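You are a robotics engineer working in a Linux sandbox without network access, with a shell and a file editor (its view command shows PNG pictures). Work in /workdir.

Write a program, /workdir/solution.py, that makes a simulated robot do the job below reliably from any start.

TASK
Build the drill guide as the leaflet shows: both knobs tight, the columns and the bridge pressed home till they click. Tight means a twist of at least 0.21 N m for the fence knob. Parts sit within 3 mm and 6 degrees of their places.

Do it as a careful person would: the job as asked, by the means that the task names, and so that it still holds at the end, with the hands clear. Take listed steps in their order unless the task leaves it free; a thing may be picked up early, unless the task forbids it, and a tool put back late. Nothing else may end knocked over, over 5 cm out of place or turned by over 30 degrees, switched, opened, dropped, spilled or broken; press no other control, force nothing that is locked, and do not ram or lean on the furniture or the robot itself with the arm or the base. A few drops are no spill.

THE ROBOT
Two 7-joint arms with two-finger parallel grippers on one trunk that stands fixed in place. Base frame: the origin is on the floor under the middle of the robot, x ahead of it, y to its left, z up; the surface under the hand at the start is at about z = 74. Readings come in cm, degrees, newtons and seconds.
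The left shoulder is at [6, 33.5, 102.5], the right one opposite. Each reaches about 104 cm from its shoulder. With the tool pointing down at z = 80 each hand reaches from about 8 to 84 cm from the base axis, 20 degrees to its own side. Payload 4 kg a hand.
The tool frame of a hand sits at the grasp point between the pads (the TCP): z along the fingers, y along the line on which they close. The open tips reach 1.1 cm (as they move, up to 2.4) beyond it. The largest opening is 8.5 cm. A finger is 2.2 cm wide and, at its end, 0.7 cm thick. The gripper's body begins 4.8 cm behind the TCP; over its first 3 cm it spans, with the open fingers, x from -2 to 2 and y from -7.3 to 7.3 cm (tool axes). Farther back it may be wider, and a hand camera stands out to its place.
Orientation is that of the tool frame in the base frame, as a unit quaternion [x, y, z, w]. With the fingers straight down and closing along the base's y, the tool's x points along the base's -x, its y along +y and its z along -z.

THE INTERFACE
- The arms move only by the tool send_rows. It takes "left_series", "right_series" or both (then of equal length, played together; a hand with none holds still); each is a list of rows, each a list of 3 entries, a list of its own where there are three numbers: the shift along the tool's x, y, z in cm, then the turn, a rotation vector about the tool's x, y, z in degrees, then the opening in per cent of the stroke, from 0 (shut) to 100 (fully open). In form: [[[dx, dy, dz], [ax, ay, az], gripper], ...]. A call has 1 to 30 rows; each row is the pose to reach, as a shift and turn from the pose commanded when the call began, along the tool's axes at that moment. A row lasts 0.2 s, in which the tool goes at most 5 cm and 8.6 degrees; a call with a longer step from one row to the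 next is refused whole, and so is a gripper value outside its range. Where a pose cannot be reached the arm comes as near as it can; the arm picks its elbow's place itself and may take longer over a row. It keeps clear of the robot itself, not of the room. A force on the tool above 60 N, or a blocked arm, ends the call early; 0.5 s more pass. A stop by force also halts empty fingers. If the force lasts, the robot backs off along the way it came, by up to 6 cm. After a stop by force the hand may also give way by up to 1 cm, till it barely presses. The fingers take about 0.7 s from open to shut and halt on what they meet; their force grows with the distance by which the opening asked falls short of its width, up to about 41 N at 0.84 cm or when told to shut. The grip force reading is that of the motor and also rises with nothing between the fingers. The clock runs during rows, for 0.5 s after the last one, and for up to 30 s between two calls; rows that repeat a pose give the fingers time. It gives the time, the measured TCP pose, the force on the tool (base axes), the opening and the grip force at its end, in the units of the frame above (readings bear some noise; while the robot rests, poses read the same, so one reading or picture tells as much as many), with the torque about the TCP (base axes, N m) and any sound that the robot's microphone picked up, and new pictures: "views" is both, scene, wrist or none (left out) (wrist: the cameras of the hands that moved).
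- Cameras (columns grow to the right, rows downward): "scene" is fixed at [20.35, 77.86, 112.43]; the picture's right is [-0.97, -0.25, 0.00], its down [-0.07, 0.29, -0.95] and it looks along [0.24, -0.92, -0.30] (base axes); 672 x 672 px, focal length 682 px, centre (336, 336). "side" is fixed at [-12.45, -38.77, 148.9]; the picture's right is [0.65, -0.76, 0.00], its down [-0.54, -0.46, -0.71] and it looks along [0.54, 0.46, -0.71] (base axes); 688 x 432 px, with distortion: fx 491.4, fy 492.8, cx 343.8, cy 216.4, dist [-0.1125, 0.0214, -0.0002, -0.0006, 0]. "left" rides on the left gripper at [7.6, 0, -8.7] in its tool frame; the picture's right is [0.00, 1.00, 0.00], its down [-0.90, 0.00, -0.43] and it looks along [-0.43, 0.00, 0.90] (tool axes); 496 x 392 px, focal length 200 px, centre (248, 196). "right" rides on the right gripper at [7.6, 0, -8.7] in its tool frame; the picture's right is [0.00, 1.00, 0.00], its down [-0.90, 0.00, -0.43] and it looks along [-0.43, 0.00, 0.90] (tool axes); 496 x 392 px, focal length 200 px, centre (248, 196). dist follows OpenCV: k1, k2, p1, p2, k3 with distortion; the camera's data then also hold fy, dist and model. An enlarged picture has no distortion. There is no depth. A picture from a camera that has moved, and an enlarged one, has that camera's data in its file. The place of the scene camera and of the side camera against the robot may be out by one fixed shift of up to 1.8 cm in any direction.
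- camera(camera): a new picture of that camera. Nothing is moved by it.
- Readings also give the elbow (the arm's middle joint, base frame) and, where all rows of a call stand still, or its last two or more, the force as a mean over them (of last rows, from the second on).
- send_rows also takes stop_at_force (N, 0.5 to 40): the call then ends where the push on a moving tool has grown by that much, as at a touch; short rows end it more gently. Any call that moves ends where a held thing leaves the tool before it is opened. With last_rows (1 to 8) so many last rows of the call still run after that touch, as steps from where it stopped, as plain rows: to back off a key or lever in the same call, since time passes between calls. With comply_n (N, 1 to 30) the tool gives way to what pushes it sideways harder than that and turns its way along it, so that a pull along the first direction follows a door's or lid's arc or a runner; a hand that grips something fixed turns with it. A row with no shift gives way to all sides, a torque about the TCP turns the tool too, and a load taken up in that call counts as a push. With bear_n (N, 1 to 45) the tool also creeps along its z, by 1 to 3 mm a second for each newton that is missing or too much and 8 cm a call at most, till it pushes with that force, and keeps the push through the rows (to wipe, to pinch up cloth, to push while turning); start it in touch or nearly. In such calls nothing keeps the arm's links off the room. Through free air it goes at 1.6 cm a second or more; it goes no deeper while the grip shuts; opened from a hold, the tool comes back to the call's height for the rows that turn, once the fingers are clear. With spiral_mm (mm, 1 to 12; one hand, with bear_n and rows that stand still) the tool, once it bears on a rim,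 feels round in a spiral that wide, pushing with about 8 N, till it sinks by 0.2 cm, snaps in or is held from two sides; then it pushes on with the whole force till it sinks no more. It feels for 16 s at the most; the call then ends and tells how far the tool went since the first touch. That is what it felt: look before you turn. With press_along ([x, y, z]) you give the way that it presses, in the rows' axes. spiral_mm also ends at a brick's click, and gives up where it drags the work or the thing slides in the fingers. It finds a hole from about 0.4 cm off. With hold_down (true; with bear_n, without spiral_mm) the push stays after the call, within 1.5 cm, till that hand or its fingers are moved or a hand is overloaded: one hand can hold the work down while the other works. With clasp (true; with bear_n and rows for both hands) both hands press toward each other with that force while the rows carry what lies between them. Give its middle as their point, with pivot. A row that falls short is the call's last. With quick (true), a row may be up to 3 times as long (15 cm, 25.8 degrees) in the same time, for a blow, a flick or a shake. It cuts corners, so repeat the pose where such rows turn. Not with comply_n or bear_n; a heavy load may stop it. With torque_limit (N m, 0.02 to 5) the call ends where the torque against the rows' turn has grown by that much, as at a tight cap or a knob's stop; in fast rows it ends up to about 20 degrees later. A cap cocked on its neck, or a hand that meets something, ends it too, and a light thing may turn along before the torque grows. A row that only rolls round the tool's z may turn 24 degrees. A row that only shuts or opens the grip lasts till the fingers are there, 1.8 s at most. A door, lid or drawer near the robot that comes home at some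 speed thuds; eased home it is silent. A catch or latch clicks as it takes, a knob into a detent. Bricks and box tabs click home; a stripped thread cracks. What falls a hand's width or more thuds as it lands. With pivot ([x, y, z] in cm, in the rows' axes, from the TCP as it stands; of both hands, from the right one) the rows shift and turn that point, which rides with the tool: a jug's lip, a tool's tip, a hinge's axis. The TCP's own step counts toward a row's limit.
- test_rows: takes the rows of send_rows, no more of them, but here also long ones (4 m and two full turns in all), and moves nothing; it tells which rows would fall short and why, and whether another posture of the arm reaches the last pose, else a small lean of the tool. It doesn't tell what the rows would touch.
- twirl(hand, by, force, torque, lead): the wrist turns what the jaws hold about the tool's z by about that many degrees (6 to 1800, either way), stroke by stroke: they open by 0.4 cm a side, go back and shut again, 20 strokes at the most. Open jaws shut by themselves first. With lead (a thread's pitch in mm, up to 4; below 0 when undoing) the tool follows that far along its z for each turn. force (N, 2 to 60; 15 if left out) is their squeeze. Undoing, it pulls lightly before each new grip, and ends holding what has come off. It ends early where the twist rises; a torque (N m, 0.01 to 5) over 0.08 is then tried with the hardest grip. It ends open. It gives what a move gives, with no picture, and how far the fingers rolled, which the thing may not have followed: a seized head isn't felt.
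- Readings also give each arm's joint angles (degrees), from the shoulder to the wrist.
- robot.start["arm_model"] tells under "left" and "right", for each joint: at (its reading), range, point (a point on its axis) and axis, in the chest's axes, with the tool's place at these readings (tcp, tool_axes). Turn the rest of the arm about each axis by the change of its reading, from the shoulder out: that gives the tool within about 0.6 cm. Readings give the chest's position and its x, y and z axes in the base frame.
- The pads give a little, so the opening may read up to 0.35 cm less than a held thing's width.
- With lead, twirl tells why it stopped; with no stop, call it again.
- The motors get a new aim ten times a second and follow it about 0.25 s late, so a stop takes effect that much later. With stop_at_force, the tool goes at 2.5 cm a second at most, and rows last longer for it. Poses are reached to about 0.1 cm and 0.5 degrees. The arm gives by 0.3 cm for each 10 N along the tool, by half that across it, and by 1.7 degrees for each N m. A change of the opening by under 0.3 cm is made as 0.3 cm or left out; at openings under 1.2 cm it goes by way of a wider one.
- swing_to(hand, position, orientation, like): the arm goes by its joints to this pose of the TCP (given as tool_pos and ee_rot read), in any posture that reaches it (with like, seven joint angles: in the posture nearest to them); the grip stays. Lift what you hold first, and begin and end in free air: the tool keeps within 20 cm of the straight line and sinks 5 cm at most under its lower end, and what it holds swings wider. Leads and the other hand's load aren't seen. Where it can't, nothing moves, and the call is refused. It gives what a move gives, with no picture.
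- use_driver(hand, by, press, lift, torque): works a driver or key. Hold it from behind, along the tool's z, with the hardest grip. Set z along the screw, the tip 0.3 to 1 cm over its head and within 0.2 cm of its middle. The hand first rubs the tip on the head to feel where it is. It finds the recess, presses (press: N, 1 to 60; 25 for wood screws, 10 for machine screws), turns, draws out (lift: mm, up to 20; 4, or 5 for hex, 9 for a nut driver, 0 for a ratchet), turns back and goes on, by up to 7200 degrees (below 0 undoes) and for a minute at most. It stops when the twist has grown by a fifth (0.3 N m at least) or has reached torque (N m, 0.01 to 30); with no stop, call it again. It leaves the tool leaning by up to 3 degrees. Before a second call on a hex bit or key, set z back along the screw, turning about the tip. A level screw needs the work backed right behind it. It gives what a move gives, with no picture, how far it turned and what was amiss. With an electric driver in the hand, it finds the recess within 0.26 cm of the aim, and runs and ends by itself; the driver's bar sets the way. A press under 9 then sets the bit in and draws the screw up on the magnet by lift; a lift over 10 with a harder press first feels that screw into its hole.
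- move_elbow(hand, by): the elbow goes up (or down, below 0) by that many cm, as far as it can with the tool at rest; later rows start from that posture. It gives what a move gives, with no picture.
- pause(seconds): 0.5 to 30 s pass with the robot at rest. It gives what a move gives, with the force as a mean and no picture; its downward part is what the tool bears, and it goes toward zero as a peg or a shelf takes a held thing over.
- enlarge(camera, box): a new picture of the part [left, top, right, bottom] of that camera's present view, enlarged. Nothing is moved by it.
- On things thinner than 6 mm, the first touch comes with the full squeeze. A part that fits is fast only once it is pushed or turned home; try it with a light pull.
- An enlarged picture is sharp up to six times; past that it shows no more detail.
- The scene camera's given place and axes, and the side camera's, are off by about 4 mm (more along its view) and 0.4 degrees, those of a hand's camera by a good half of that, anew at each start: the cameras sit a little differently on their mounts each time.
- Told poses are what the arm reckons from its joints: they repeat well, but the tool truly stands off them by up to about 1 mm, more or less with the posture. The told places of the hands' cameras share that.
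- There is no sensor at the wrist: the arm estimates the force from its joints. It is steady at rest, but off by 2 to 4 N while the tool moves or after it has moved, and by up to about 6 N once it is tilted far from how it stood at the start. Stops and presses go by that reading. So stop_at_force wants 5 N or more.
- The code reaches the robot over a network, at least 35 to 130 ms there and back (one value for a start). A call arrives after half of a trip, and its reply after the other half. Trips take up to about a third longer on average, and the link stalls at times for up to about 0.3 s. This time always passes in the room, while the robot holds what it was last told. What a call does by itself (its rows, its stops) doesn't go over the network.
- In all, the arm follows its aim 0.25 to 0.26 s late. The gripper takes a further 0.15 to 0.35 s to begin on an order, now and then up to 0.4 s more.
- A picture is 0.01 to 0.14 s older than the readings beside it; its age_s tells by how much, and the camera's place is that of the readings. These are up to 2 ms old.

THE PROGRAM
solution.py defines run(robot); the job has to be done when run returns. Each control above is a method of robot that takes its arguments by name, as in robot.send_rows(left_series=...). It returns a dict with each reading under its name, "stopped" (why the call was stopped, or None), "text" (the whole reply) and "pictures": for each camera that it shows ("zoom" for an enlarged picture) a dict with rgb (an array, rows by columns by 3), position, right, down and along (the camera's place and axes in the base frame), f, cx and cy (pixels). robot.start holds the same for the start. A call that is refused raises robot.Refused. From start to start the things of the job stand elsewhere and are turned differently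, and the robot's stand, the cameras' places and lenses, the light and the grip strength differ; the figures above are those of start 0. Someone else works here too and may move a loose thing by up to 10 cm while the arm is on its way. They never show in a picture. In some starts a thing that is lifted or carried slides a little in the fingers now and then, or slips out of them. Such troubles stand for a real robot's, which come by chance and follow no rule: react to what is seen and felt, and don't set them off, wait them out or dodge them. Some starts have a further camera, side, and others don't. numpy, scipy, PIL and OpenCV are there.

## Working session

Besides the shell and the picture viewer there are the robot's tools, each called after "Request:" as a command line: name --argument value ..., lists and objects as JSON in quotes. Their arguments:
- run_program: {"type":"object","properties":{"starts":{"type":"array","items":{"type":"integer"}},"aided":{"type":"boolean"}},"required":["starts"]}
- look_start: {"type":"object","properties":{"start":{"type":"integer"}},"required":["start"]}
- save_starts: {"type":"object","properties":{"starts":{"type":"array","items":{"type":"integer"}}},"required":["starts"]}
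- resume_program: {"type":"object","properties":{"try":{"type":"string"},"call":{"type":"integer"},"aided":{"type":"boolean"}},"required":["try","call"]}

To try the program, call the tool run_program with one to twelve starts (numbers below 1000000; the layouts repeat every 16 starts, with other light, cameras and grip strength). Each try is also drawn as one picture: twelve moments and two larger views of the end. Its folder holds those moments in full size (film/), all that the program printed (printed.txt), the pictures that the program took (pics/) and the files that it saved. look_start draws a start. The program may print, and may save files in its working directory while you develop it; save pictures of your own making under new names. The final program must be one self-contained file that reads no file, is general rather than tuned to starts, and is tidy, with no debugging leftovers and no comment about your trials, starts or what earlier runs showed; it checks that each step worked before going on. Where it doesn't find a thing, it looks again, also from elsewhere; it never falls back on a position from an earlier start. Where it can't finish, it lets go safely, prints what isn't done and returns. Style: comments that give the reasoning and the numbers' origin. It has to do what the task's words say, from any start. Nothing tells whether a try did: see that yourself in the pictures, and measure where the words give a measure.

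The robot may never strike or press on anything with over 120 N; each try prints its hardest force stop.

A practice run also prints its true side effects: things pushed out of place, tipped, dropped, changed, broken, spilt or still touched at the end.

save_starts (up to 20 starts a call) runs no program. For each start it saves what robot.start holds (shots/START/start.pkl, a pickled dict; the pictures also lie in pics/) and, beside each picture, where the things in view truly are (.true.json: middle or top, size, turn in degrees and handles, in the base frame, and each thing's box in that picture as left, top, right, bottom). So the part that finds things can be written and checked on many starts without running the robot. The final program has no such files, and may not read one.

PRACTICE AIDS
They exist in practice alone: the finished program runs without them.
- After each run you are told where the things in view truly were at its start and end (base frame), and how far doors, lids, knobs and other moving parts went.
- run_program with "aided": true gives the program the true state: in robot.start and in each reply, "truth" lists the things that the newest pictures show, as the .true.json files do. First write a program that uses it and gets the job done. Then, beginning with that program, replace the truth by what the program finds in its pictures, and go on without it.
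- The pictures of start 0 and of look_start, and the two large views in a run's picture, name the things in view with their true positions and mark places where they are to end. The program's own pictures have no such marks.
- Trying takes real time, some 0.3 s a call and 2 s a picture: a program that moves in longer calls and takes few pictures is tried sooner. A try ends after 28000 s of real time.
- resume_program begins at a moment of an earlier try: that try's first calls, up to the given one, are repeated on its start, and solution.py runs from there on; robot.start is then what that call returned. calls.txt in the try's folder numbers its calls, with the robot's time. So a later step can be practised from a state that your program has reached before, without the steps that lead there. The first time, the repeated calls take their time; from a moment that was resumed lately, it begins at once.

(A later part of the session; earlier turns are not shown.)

```bash
cd /workdir; grep -n "^class View" -A60 solution.py; grep -n "^class Lens" -A25 solution.py; grep -n "    def place" -A50 solution.py; grep -n "    def do(" -A70 solution.py
```

```text
405:class View:
406-    """A picture with its camera. `screens` are the (shape, pose) of the own fingers and their load."""
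407-
408-    def __init__(self, picture, lens, screens=()):
409-        self.rgb, self.lens, self.screens = np.asarray(picture["rgb"]), lens, list(screens)
410-        u, _, vt = np.linalg.svd(np.stack([picture["right"], picture["down"], picture["along"]], 1))
411-        self.told = pose(picture["position"], u @ vt)
412-        self.f, self.middle = picture["f"], np.array([picture["cx"], picture["cy"]]) - 0.5
413-        self.colour = None, None  # the colour map made last, and what it is of
414-        # The root evens out contrast between black and bright parts.
415-        self.tone = cv2.GaussianBlur(np.sqrt(self.rgb.astype(np.float32) + 8), (0, 0), 0.9)
416-
417-    @property
418-    def frame(self):
419-        return self.told @ self.lens.mount
420-
421-    @property
422-    def eye(self):
423-        return self.frame[:3, 3]
424-
425-    def hues(self):
426-        """Brightness, redness and blueness: logarithms against the board's brown, so light and camera drop out."""
427-        logs = np.log(cv2.GaussianBlur(self.rgb.astype(np.float32), (0, 0), 0.7) / BOARD_RGB + 0.05)
428-        red, green, blue = np.moveaxis(logs + np.log(self.lens.gains), -1, 0)
429-        return green, red - green, blue - green
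430-
431-    def project(self, points):
432-        frame = self.frame
433-        q = (points - frame[:3, 3]) @ frame[:3, :3]
434-        return self.middle + self.f * q[..., :2] / np.maximum(q[..., 2:], 0.5)
435-
436-    def inside(self, pixels):
437-        """Which pixels lie in the picture, with 3 to spare for finding an edge there."""
438-        return ((pixels > 3) & (pixels < np.array(self.rgb.shape[1::-1]) - 4)).all(-1)
439-
440-    def scale(self, point):
441-        """Pixels per cm at a point."""
442-        return self.f / max((point - self.eye) @ self.frame[:3, 2], 0.5)
443-
444-    def covered(self, bodies):
445-        """A mask of the pixels that the bodies take up."""
446-        mask = np.zeros(self.rgb.shape[:2], np.uint8)
447-        for shape, T in bodies:
448-            for corners in shape.corners():
449-                cv2.fillConvexPoly(mask, cv2.convexHull(np.rint(self.project(apply(T, corners))).astype(np.int32)), 1)
450-        return mask
451-
452-    def in_front(self, points, others):
453-        """Those of the fingers and the other bodies that lie roughly in line with the points."""
454-        ways = unit(points - self.eye)
455-        way = unit(ways.mean(0))
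456-        cone, bodies = np.arccos(min((ways @ way).min(), 1)), []
457-        for shape, T in self.screens + list(others):
458-            for piece in shape.pieces():
459-                ahead = apply(T, piece.centre) - self.eye
460-                if np.arccos(min(unit(ahead) @ way, 1)) < cone + np.arcsin(min((piece.reach + 0.6) / norm(ahead), 1)):
461-                    bodies.append((piece, T))
462-        return bodies
463-
464-    def shows(self, points, others=()):
465-        """Which points are in the picture and hidden neither by the fingers nor by the other bodies."""
398:class Lens:
399-    """What is learnt about a camera: the correction to its told pose, and its colour gains."""
400-
401-    def __init__(self):
402-        self.mount, self.gains = np.eye(4), np.ones(3, np.float32)
403-
404-
405-class View:
406-    """A picture with its camera. `screens` are the (shape, pose) of the own fingers and their load."""
407-
408-    def __init__(self, picture, lens, screens=()):
409-        self.rgb, self.lens, self.screens = np.asarray(picture["rgb"]), lens, list(screens)
410-        u, _, vt = np.linalg.svd(np.stack([picture["right"], picture["down"], picture["along"]], 1))
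411-        self.told = pose(picture["position"], u @ vt)
412-        self.f, self.middle = picture["f"], np.array([picture["cx"], picture["cy"]]) - 0.5
413-        self.colour = None, None  # the colour map made last, and what it is of
414-        # The root evens out contrast between black and bright parts.
415-        self.tone = cv2.GaussianBlur(np.sqrt(self.rgb.astype(np.float32) + 8), (0, 0), 0.9)
416-
417-    @property
418-    def frame(self):
419-        return self.told @ self.lens.mount
420-
421-    @property
422-    def eye(self):
423-        return self.frame[:3, 3]
986:    def places(self, wanted=1, likely=(), favour=1.0):
987-        """The places where the views might show the part, best first.
988-
989-        It goes from the likely poses on to ever fainter patches, till the wanted number fit beyond doubt.
990-        """
991-        found, places = [], []
992-        for poses in itertools.islice(itertools.chain([likely], self.guesses()), 6 + 4 * wanted):
993-            fits = [self.refit(T) for T in poses]
994-            if self.kind.radius > 4 and poses is not likely and max(p.score for p in fits) < PLAIN:
995-                fits += [self.refit(self.leaning(T)) for T in poses if tilt_of(T) > 20 or self.kind is not COLUMN]
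996-            fits += [self.polished(p) for p in sorted(fits, key=lambda p: -p.score)[:1] if p.score > 0.1]
997-            found += [Part(p.kind, p.T, p.score * (favour if poses is likely else 1)) for p in fits]
998-            places = []
999-            for part in sorted(found, key=lambda p: -p.score):
1000-                if not any(part.overlaps(other) for other in places):
1001-                    places.append(part)
1002-            if sum(part.score > PLAIN for part in places) >= wanted:
1003-                break
1004-        return places
1005-
1006-
1007-class Bench:
1008-    """Where everything is: the base with what is built on it, the loose parts, and what stands round them."""
1009-
1010-    def __init__(self, table):
1011-        self.grid = Grid((12, -70), (95, 70), 0.15)
1012-        self.table = table
1013-        self.floor = np.full(self.grid.size[::-1], table + BOARD_THICK, np.float32)  # table and board
1014-        self.clutter = np.zeros_like(self.floor)  # heights of the things that are no part of the job
1015-        self.base = self.board = None
1016-        self.fixed, self.loose = [], []
1017-        self.built = []  # (kind, pose in the base's frame)
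1018-
1019-    def guide(self):
1020-        members = [] if self.base is None else [(BASE, np.eye(4))] + self.built
1021-        return [(kind.shape, self.base @ seat) for kind, seat in members]
1022-
1023-    def bodies(self, without=()):
1024-        return self.fixed + self.guide() + [part.body for part in self.loose if part not in without]
1025-
1026-    def heights(self, without):
1027-        return self.grid.heights(self.bodies(without), np.maximum(self.floor, self.clutter))
1028-
1029-    def find_base(self, views):
1030-        """Seeks the base all over the bench. Tells how well the best place fits."""
1031-        before, self.base = self.base, None
1032-        found = Search(self, BASE, views, Grid((25, -35), (75, 35), 0.3)).places()
1033-        if not found:
1034-            self.base = before
1035-            return 0.0
1036-        self.base = pose(np.append(found[0].T[:2, 3], self.floor.max()), rot_z(yaw_of(found[0].T)))
2374:    def do(self, step):
2375-        bench, clicks, placed = self.bench, self.rig.clicks, False
2376-        deadline = self.rig.reading["clock"] + PATIENCE
2377-        for memory in [self.misses] + [hand.mishaps for hand in self.hands]:
2378-            memory.clear()
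2379-        for _ in range(14):
2380-            if self.rig.reading["clock"] > deadline and not placed:
2381-                break
2382-            try:
2383-                part = placed and self.sits(step, step.start)
2384-                if part:
2385-                    print(f"{step.kind.name}: {self.fasten(step, part, clicks)}")
2386-                    bench.loose.remove(part)
2387-                    bench.built.append((step.kind, step.seat))
2388-                    return
2389-                placed = False
2390-                placed = self.bring(step)
2391-            except FAILURES as trouble:
2392-                print(f"{step.kind.name}: {trouble}")
2393-                if not self.active.has_lost():  # a slip is chance, and no fault of the pose
2394-                    self.active.mishaps.append(self.active.aim)
2395-                self.recover()
2396-                with reported():  # whatever went wrong may have shifted the base
2397-                    self.find_guide()
2398-        raise Trouble(f"the {step.kind.name} is not in its place")
2399-
2400-    def begin(self):
2401-        for _ in range(3):
2402-            try:
2403-                return self.survey()
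2404-            except FAILURES as trouble:
2405-                print(trouble)
2406-                self.seek_base()
2407-        raise Trouble("the bench could not be made out")
2408-
2409-    def build(self):
2410-        self.begin()
2411-        for step in STEPS:
2412-            self.do(step)
2413-
2414-    def withdraw(self):
2415-        self.recover()
2416-        for hand in sorted(self.hands, key=lambda h: h is not self.active):
2417-            self.park(hand)
2418-
2419-
2420-def run(robot):
2421-    job = Job(robot)
2422-    try:
2423-        job.build()
2424-        print("The drill guide is built.")
2425-    except FAILURES as trouble:
2426-        print(f"Stopped: {trouble}. Not done: " + ", ".join(s.kind.name for s in STEPS[len(job.bench.built):]))
2427-    try:
2428-        job.withdraw()
2429-    except FAILURES as trouble:
2430-        print(f"The hands could not be drawn back: {trouble}")
```

```bash
cd /workdir; export OMP_NUM_THREADS=1; nproc; free -g | head -2; grep -n "def settle" -A36 solution.py; grep -n "^def support" -A22 solution.py; grep -n "^class Edges" -A75 solution.py; cat dev/z_dev.py; grep -n "^CAMERA\|^HOVER" -A2 solution.py; python3 - <<'EOF'
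import cv2,numpy as np
a=[cv2.resize(cv2.imread('/workdir/runs/036_start233/pics/%d_zoom.png'%n),None,fx=1.6,fy=1.6) for n in (856,857)]
cv2.imwrite('/tmp/v.png',np.hstack(a))
EOF
```

```text
1
               total        used        free      shared  buff/cache   available
Mem:               3           0           3           0           0           3
607:def settle(shape, T, views, slack, others=None, axes=np.eye(3)):
608-    """The pose within the slack whose edges find most contrast, and how much. It keeps a fit off wrong edges."""
609-    points = shape.skin()[0]
610-    edges = edges_in(shape, T, views, others)
611-    if not edges:
612-        return T, 0.0
613-    for share in (1.0, 0.45):
614-        steps = (SCATTER * np.array(slack) * share) @ np.kron(np.eye(2), axes.T)
615-        pivot = apply(T, points.mean(0))
616-        reach = share * (max(slack[:3]) + np.radians(max(slack[3:])) * norm(np.ptp(points, axis=0)) / 2) + 0.1
617-        votes = sum(e.votes(T, pivot, steps, reach, reach / 7) for e in edges) / sum(len(e.points) for e in edges)
618-        best = (votes * (1 - 0.03 * norm(SCATTER))).argmax()
619-        T = nudged(T, steps[best], pivot)
620-    return T, votes[best]
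621-
622-
623-def fit_pose(shape, T, views, slack, others=(), axes=np.eye(3), reaches=(0.25, 0.15, 0.1, 0.07), prior=None):
624-    """Moves T till the shape's edges lie on those in the views.
625-
626-    slack: how far T (or the prior) may be out, in cm along and degrees about the three `axes`.
627-    Gives the pose and its support.
628-    """
629-    centre = shape.skin()[0].mean(0)
630-    prior = T if prior is None else prior
631-    basis = np.kron(np.eye(2), axes)
632-    stiffness = basis @ np.diag(1 / np.maximum(slack, 1e-3) ** 2) @ basis.T
633-    for round_, reach in enumerate(reaches):
634-        if round_ % 2 == 0:
635-            edges = edges_in(shape, T, views, others)
636-        if not edges:
637-            return prior, 0.0
638-        for e in edges:
639-            e.match(T, reach)
640-        for _ in range(3):
641-            pivot, H = apply(T, centre), stiffness.copy()
642-            g = stiffness @ np.append(apply(prior, centre) - pivot, rotvec(prior[:3, :3] @ T[:3, :3].T))
643-            for e in edges:
588:def support(edges):
589-    """The share of the edges that the pictures bear out. Bores tell which way a part lies, so they count more."""
590-    borne, bored = np.concatenate([e.borne for e in edges]), np.concatenate([e.bored for e in edges])
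591-    return float(np.average(borne, weights=np.where(bored, max(1, min(5, 0.4 / max(bored.mean(), 0.01))), 1)))
592-
593-
594-def bores_seen(shape, T, views, others):
595-    """The share of the bores' rims that the pictures bear out; 0 if none would be in sight."""
596-    borne = [0.0]
597-    for e in edges_in(shape, T, views, others):
598-        e.match(T, 0.1)
599-        e.misses(T, T[:3, 3], 0.1)
600-        borne += list(e.borne[e.bored])
601-    return np.mean(borne)
602-
603-
604-SCATTER = np.vstack([np.zeros(6), np.random.default_rng(0).uniform(-1, 1, (600, 6))])
605-
606-
607-def settle(shape, T, views, slack, others=None, axes=np.eye(3)):
608-    """The pose within the slack whose edges find most contrast, and how much. It keeps a fit off wrong edges."""
609-    points = shape.skin()[0]
610-    edges = edges_in(shape, T, views, others)
493:class Edges:
494-    """The edges of a shape at pose T that a view should show, and the contrast found across each."""
495-
496-    def __init__(self, shape, T, view, others=None, seat=np.eye(4)):
497-        eye = apply(inv(T @ seat), view.eye)
498-        points, ways, bored = shape.edges(eye)
499-        if shape is COLUMN.shape and abs(T[2, 2]) < 0.5:
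500-            ends, streak = abs(ways[:, 2]) < 0.5, horizons(eye, T[2, :3])
501-            points, ways = np.vstack([points[ends], streak]), np.vstack([ways[ends], np.tile(UP, (len(streak), 1))])
502-            bored = np.zeros(len(points), bool)
503-        points, ways = apply(seat, points), ways @ seat[:3, :3].T
504-        world = apply(T, points)
505-        keep = view.inside(view.project(world)) if others is None else view.shows(world, others)
506-        self.view, self.points, self.ways, self.bored = view, points[keep], ways[keep], bored[keep]
507-
508-    def scan(self, T, reach):
509-        """Looks `reach` cm to either side of each edge."""
510-        view, world = self.view, apply(T, self.points)
511-        self.pixels = view.project(world)
512-        along = unit(view.project(world + 0.02 * self.ways @ T[:3, :3].T) - self.pixels)
513-        self.normals = np.stack([-along[:, 1], along[:, 0]], -1)
514-        self.span = max(reach * view.scale(world.mean(0)), 2.0)
515-        self.step = max(0.6, self.span / 14)
516-        count = int(self.span / self.step)
517-        offsets = np.arange(-count - 2, count + 3) * self.step
518-        line = self.pixels[:, None] + offsets[:, None] * self.normals[:, None]
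519-        # Averaging along the edge quiets the grain and edges that cross it.
520-        tones = sum(sample(view.tone, line + k * along[:, None]) for k in (-2.0, 0.0, 2.0)) / 3
521-        slope = norm(tones[:, 2:] - tones[:, :-2]) / min(2 * self.step, 2.4)
522-        a, b, c = slope[:, :-2], slope[:, 1:-1], slope[:, 2:]
523-        self.peaks = offsets[2:-2] + self.step * np.clip(0.5 * (a - c) / np.minimum(a - 2 * b + c, -1e-6), -0.5, 0.5)
524-        self.strength = np.where((b >= a) & (b > c) & (b > 0.07), b / (b + 0.35), 0)
525-
526-    def match(self, T, reach):
527-        """Takes for each edge the strongest contrast near it."""
528-        self.scan(T, reach)
529-        rows, best = np.arange(len(self.points)), (self.strength * np.exp(-(self.peaks / self.span) ** 2)).argmax(1)
530-        self.found = self.pixels + self.peaks[rows, best, None] * self.normals
531-        self.weight = self.strength[rows, best]
532-
533-    def pulls(self, T):
534-        """The edges' points, their cm per pixel, and the way in which each moves across itself in the picture."""
535-        world, frame = apply(T, self.points), self.view.frame
536-        q = (world - frame[:3, 3]) @ frame[:3, :3]
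537-        pull = np.column_stack([self.normals, -(self.normals * q[:, :2]).sum(1) / q[:, 2]]) @ frame[:3, :3].T
538-        return world, q[:, 2] / self.view.f, pull
539-
540-    def misses(self, T, pivot, reach):
541-        """How far (cm) each match is off, its weight, and its rate under a shift and a turn about the pivot."""
542-        world, grain, pull = self.pulls(T)
543-        miss = ((self.found - self.view.project(world)) * self.normals).sum(1) * grain
544-        close = np.maximum(0.035, 0.8 * grain)
545-        self.borne = self.weight * np.exp(-0.5 * (miss / close) ** 2)
546-        # Neighbouring points err together, so each counts as good to 1 mm only.
547-        weight = self.weight / (1 + (miss / np.maximum(0.4 * reach, close)) ** 2) ** 2 / 0.1 ** 2
548-        return miss, weight, rates(world, pull, pivot)
549-
550-    def votes(self, T, pivot, steps, reach, tolerance):
551-        """For each of many small steps of the pose, the contrast on which the edges then lie."""
552-        self.scan(T, reach)
553-        world, grain, pull = self.pulls(T)
554-        count = self.peaks.shape[1]
555-        apart = (np.arange(count) - np.arange(count)[:, None]) * self.step * grain.mean()
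556-        spread = (self.strength[:, None] * np.exp(-0.5 * (apart / max(tolerance, grain.mean())) ** 2)).max(-1)
557-        at = np.rint(rates(world, pull, pivot) @ steps.T / (grain[:, None] * self.step)).astype(int) + count // 2
558-        return np.take_along_axis(np.pad(spread, ((0, 0), (1, 1))), np.clip(at + 1, 0, count + 1), 1).sum(0)
559-
560-
561-def rates(points, pulls, pivot):
562-    return np.hstack([pulls, np.radians(np.cross(points - pivot, pulls))])
563-
564-
565-def nudged(T, step, pivot):
566-    """T turned about the pivot by step[3:] and moved by step[:3]; or the same for a stack of steps."""
567-    R = rot(step[..., 3:])
568-    return pose(pivot + step[..., :3] + R @ (T[:3, 3] - pivot), R @ T[:3, :3])


# ===== development wrapper (not part of the final program) =====
import pickle, time, traceback, os
np.set_printoptions(precision=2, suppress=True, linewidth=200)
_L = open('dev.txt', 'w') if __name__ != 'offline' else None
_S = dict(job=None, n=0, truth={}, log=[], t0=time.time())
def _say(*a):
    j = _S['job']; line = '%4d %6.1f ' % (_S['n'], j.rig.reading['clock'] if j else 0) + ' '.join(str(x) for x in a)
    if _L: _L.write(line + '\n'); _L.flush()
    else: print(line)
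def _rel(p):
    b = _S['job'].bench.base
    return np.asarray(p) - (_S.setdefault('B', b[:3, 3].copy()) if b is not None else 0)
_TN = {'bush':'drill bush','fence':'edge fence','spring':'return spring','carriage':'guide carriage','knob':'fence knob','column':'guide column','bridge':'top bridge'}
def _true(kind, T):
    pts = kind.shape.skin()[0]; c = apply(T, (pts.min(0) + pts.max(0)) / 2)
    L = [t for t in _S['truth'].get(_TN.get(kind.name, kind.name), [])]
    if not L: return ''
    t = min(L, key=lambda t: norm(np.array(t['centre']) - c))
    return 'ERR %s tilt %.0f/%s' % (c - t['centre'], tilt_of(T), t.get('tilt'))
class _Rec:
    def __init__(s, robot): s.r, s.start, s.Refused = robot, robot.start, robot.Refused
    def __getattr__(s, name):
        def f(**k):
            _S['n'] += 1
            try: r = getattr(s.r, name)(**k)
            except s.r.Refused as e:
                _S['log'].append((name, k, str(e))); _say('REFUSED', name, e); raise
            _S['log'].append((name, k, r))
            if r.get('pictures') and r.get('truth') is not None:
                _S['truth'] = {}
                for t in r['truth']:
                    if 'centre' in t: _S['truth'].setdefault(t['name'], []).append(t)
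            if name not in ('enlarge', 'camera'):
                h = k.get('hand') or ('left' if 'left_series' in k else 'right')
                extra = [l for l in r['text'].split('\n') if not l.startswith(('left_', 'right_', 'clock', 'chest')) and l.strip()]
                opt = {a: b for a, b in k.items() if 'series' not in a}
                _say('      .', h[0], len(k.get(h + '_series', [])), opt or '', _rel(r[h + '_tool_pos']) if 'B' in _S else r[h + '_tool_pos'], 'F', r[h + '_force'], 'Mz', r[h + '_moment'][2], 'w', r[h + '_gripper_width'], r[h + '_grip_force'],
                     [int(a) for a in r[h + '_joint angles']], ('!! ' + ' | '.join(extra)[:260]) if extra else '')
            return r
        return f
def _wrap(owner, name, show):
    f = getattr(owner, name) if not isinstance(owner, dict) else owner[name]
    def g(*a, **k):
        t = time.process_time()
        if owner is Job and name in ('do', 'tighten', 'press_home', 'lay_down', 'recover', 'find_guide', 'overview', 'seek_base'):
            _say('>>', name, *[x.kind.name for x in a[1:2] if hasattr(x, 'kind')])
        try: r = f(*a, **k)
        except FAILURES as e:
            if not hasattr(e, 'said'): e.said = 1; _say('TROUBLE', name, e, '' if isinstance(e, Trouble) else 'BUG ' + traceback.format_exc())
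            raise
        if show: _say(name, *show(r, *a, **k), '(%.0fs)' % (time.process_time() - t) if time.process_time() - t > 3 else '')
        return r
    owner.__setitem__(name, g) if isinstance(owner, dict) else setattr(owner, name, g)
def _part(p): return p.kind.name, _rel(p.middle), 'tilt %.0f yaw %.0f' % (tilt_of(p.T), yaw_of(p.T)), 'score %.2f' % p.score, _true(p.kind, p.T)
for _n in ('do', 'tighten', 'press_home', 'lay_down', 'recover', 'find_guide', 'overview', 'seek_base', 'insert', 'locate', 'look_at', 'travel', 'take', 'drag'): _wrap(Job, _n, None)
_wrap(Job, 'survey', lambda r, j: [j.bench.base[:3, 3], 'yaw %.2f' % yaw_of(j.bench.base), 'board', j.bench.board[:3, 3], *[('\n        mount', h.lens.mount[:3, 3], rotvec(h.lens.mount[:3, :3]), h.lens.gains) and '\n        mount %s %s %s' % (h.lens.mount[:3, 3], rotvec(h.lens.mount[:3, :3]), h.lens.gains) for h in j.hands], *['\n        ' + ' '.join(map(str, _part(p)[:4])) for p in j.bench.loose]])
_wrap(Job, 'touch_base', lambda r, j, h: ['%.3f' % r, 'was %.3f' % j.bench.base[2, 3]])
_wrap(Bench, 'find_base', lambda r, b, v: ['%.2f' % r, b.base[:3, 3] if b.base is not None else None, b.base is not None and '%.1f' % yaw_of(b.base)])
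_wrap(Job, 'inspect', lambda r, j, s, seat, n: [*_part(r), 'from', _rel(s.middle), '%.2f' % s.score])
_wrap(Job, 'sits', lambda r, j, k, s: [k.kind.name, bool(r)])
_wrap(globals(), 'calibrate', lambda r, *a: [r[0][:3, 3], '%.2f' % yaw_of(r[0]), '%.2f' % r[1]])
_wrap(globals(), 'plan_for', lambda r, b, p, *a: ['NONE'] if r[0] is None else [r[0].hand.name, r[1], 'cost %.1f gap %.2f drop %.1f lean %.0f %.0f' % (r[0].cost, r[0].gap, r[0].drop, 180 - tilt_of(p.T @ r[0].grasp), 180 - tilt_of(r[0].goal @ r[0].grasp)), 'held', apply(inv(r[0].grasp), p.kind.middle), 'goal', _rel(r[0].goal[:3, 3]), '%.0f' % tilt_of(r[0].goal)])
_wrap(globals(), 'plan_drag', lambda r, *a: [r[0].name, _rel(r[1][:3, 3]), lean_and_spin(r[1][:3, :3]), r[2]])
_wrap(Job, 'play_of', lambda r, *a: [r])
_wrap(globals(), 'steadying_pose', lambda r, *a: [_rel(r[:3, 3]), lean_and_spin(r[:3, :3])])
def _knob(r, sp, start, bias):
    T = _S['log'][-1][2].get('truth') or []; p = sp.hand.pose()[:3, 3]
    k = [t for t in T if t['name'] == 'fence knob']; b = [t for t in T if t['name'] == 'guide base']
    k = min(k, key=lambda t: norm(t['centre'] - p)) if k else None
    return ['TW', r, 'bias %.2f' % bias, 'at', sp.angle - start, 'rel', k and b and wrap(k['yaw'] - b[0]['yaw']), b and b[0]['centre'][:2], b and b[0]['yaw']]
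_wrap(Spinner, 'short_stroke', _knob)
_fit = fit_pose
def fit_pose(shape, T, views, slack, others=(), axes=np.eye(3), reaches=(0.25, 0.15, 0.1, 0.07), prior=None):
    import sys
    r = _fit(shape, T, views, slack, others, axes, reaches, prior)
    f = sys._getframe(1); who = f.f_code.co_name
    if who == 'scored': f = f.f_back; who = f.f_code.co_name
    if who in ('take', 'measure_hold', 'measure_guide', 'sits'):
        P = T if prior is None else prior; c = shape.skin()[0].mean(0)
        if who == 'sits': P = f.f_locals['part'].T
        kind = next((k for k in sum(FAMILIES, []) if k.shape is shape), None)
        _say('   fit', who, len(views), 'shift', (apply(r[0], c) - apply(P, c)) @ axes, 'turn', rotvec(r[0][:3, :3] @ P[:3, :3].T) @ axes, 'support %.2f' % r[1],
             _true(kind, r[0]) if kind else 'base %s %.1f' % (_rel(r[0][:3, 3]), yaw_of(r[0])))
    return r
_scored = scored
def scored(kind, T, views, others, slack):
    import sys
    p = _scored(kind, T, views, others, slack); f = sys._getframe(1); who = f.f_code.co_name
    if who in ('take', 'sits'):
        P = f.f_locals['part'].T
        _say('   scored', who, len(views), '%.2f' % p.score, 'shift', p.middle - apply(P, kind.middle), 'turn %.1f' % off_seat(kind, p.T, P)[1], _true(kind, p.T))
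    return p
_init = Job.__init__
def _new(self, robot): _init(self, robot); _S['job'] = self
Job.__init__ = _new
_run = run
def run(robot):
    try: _run(_Rec(robot))
    except Exception: _say(traceback.format_exc()); print(traceback.format_exc()[-900:])
    finally:
        import resource; _say('END real %.0f cpu %.0f rss %.0f' % (time.time() - _S['t0'], time.process_time(), resource.getrusage(resource.RUSAGE_SELF).ru_maxrss / 1024))
        if _L: pickle.dump((dict(robot.start), _S['log']), open('log.pkl', 'wb'))
1106:CAMERA = pose([7.6, 0, -8.7], np.array([[0, 1, 0], [-0.902, 0, -0.4314], [-0.4314, 0, 0.902]]).T)
1107-FOCAL, PICTURE = 200.0, np.array([496, 392])
1108-STROKE = 8.5
--
1845:HOVER = 1.3  # room under a part over its place, also for one that has slid in the fingers
1846-
1847-
```

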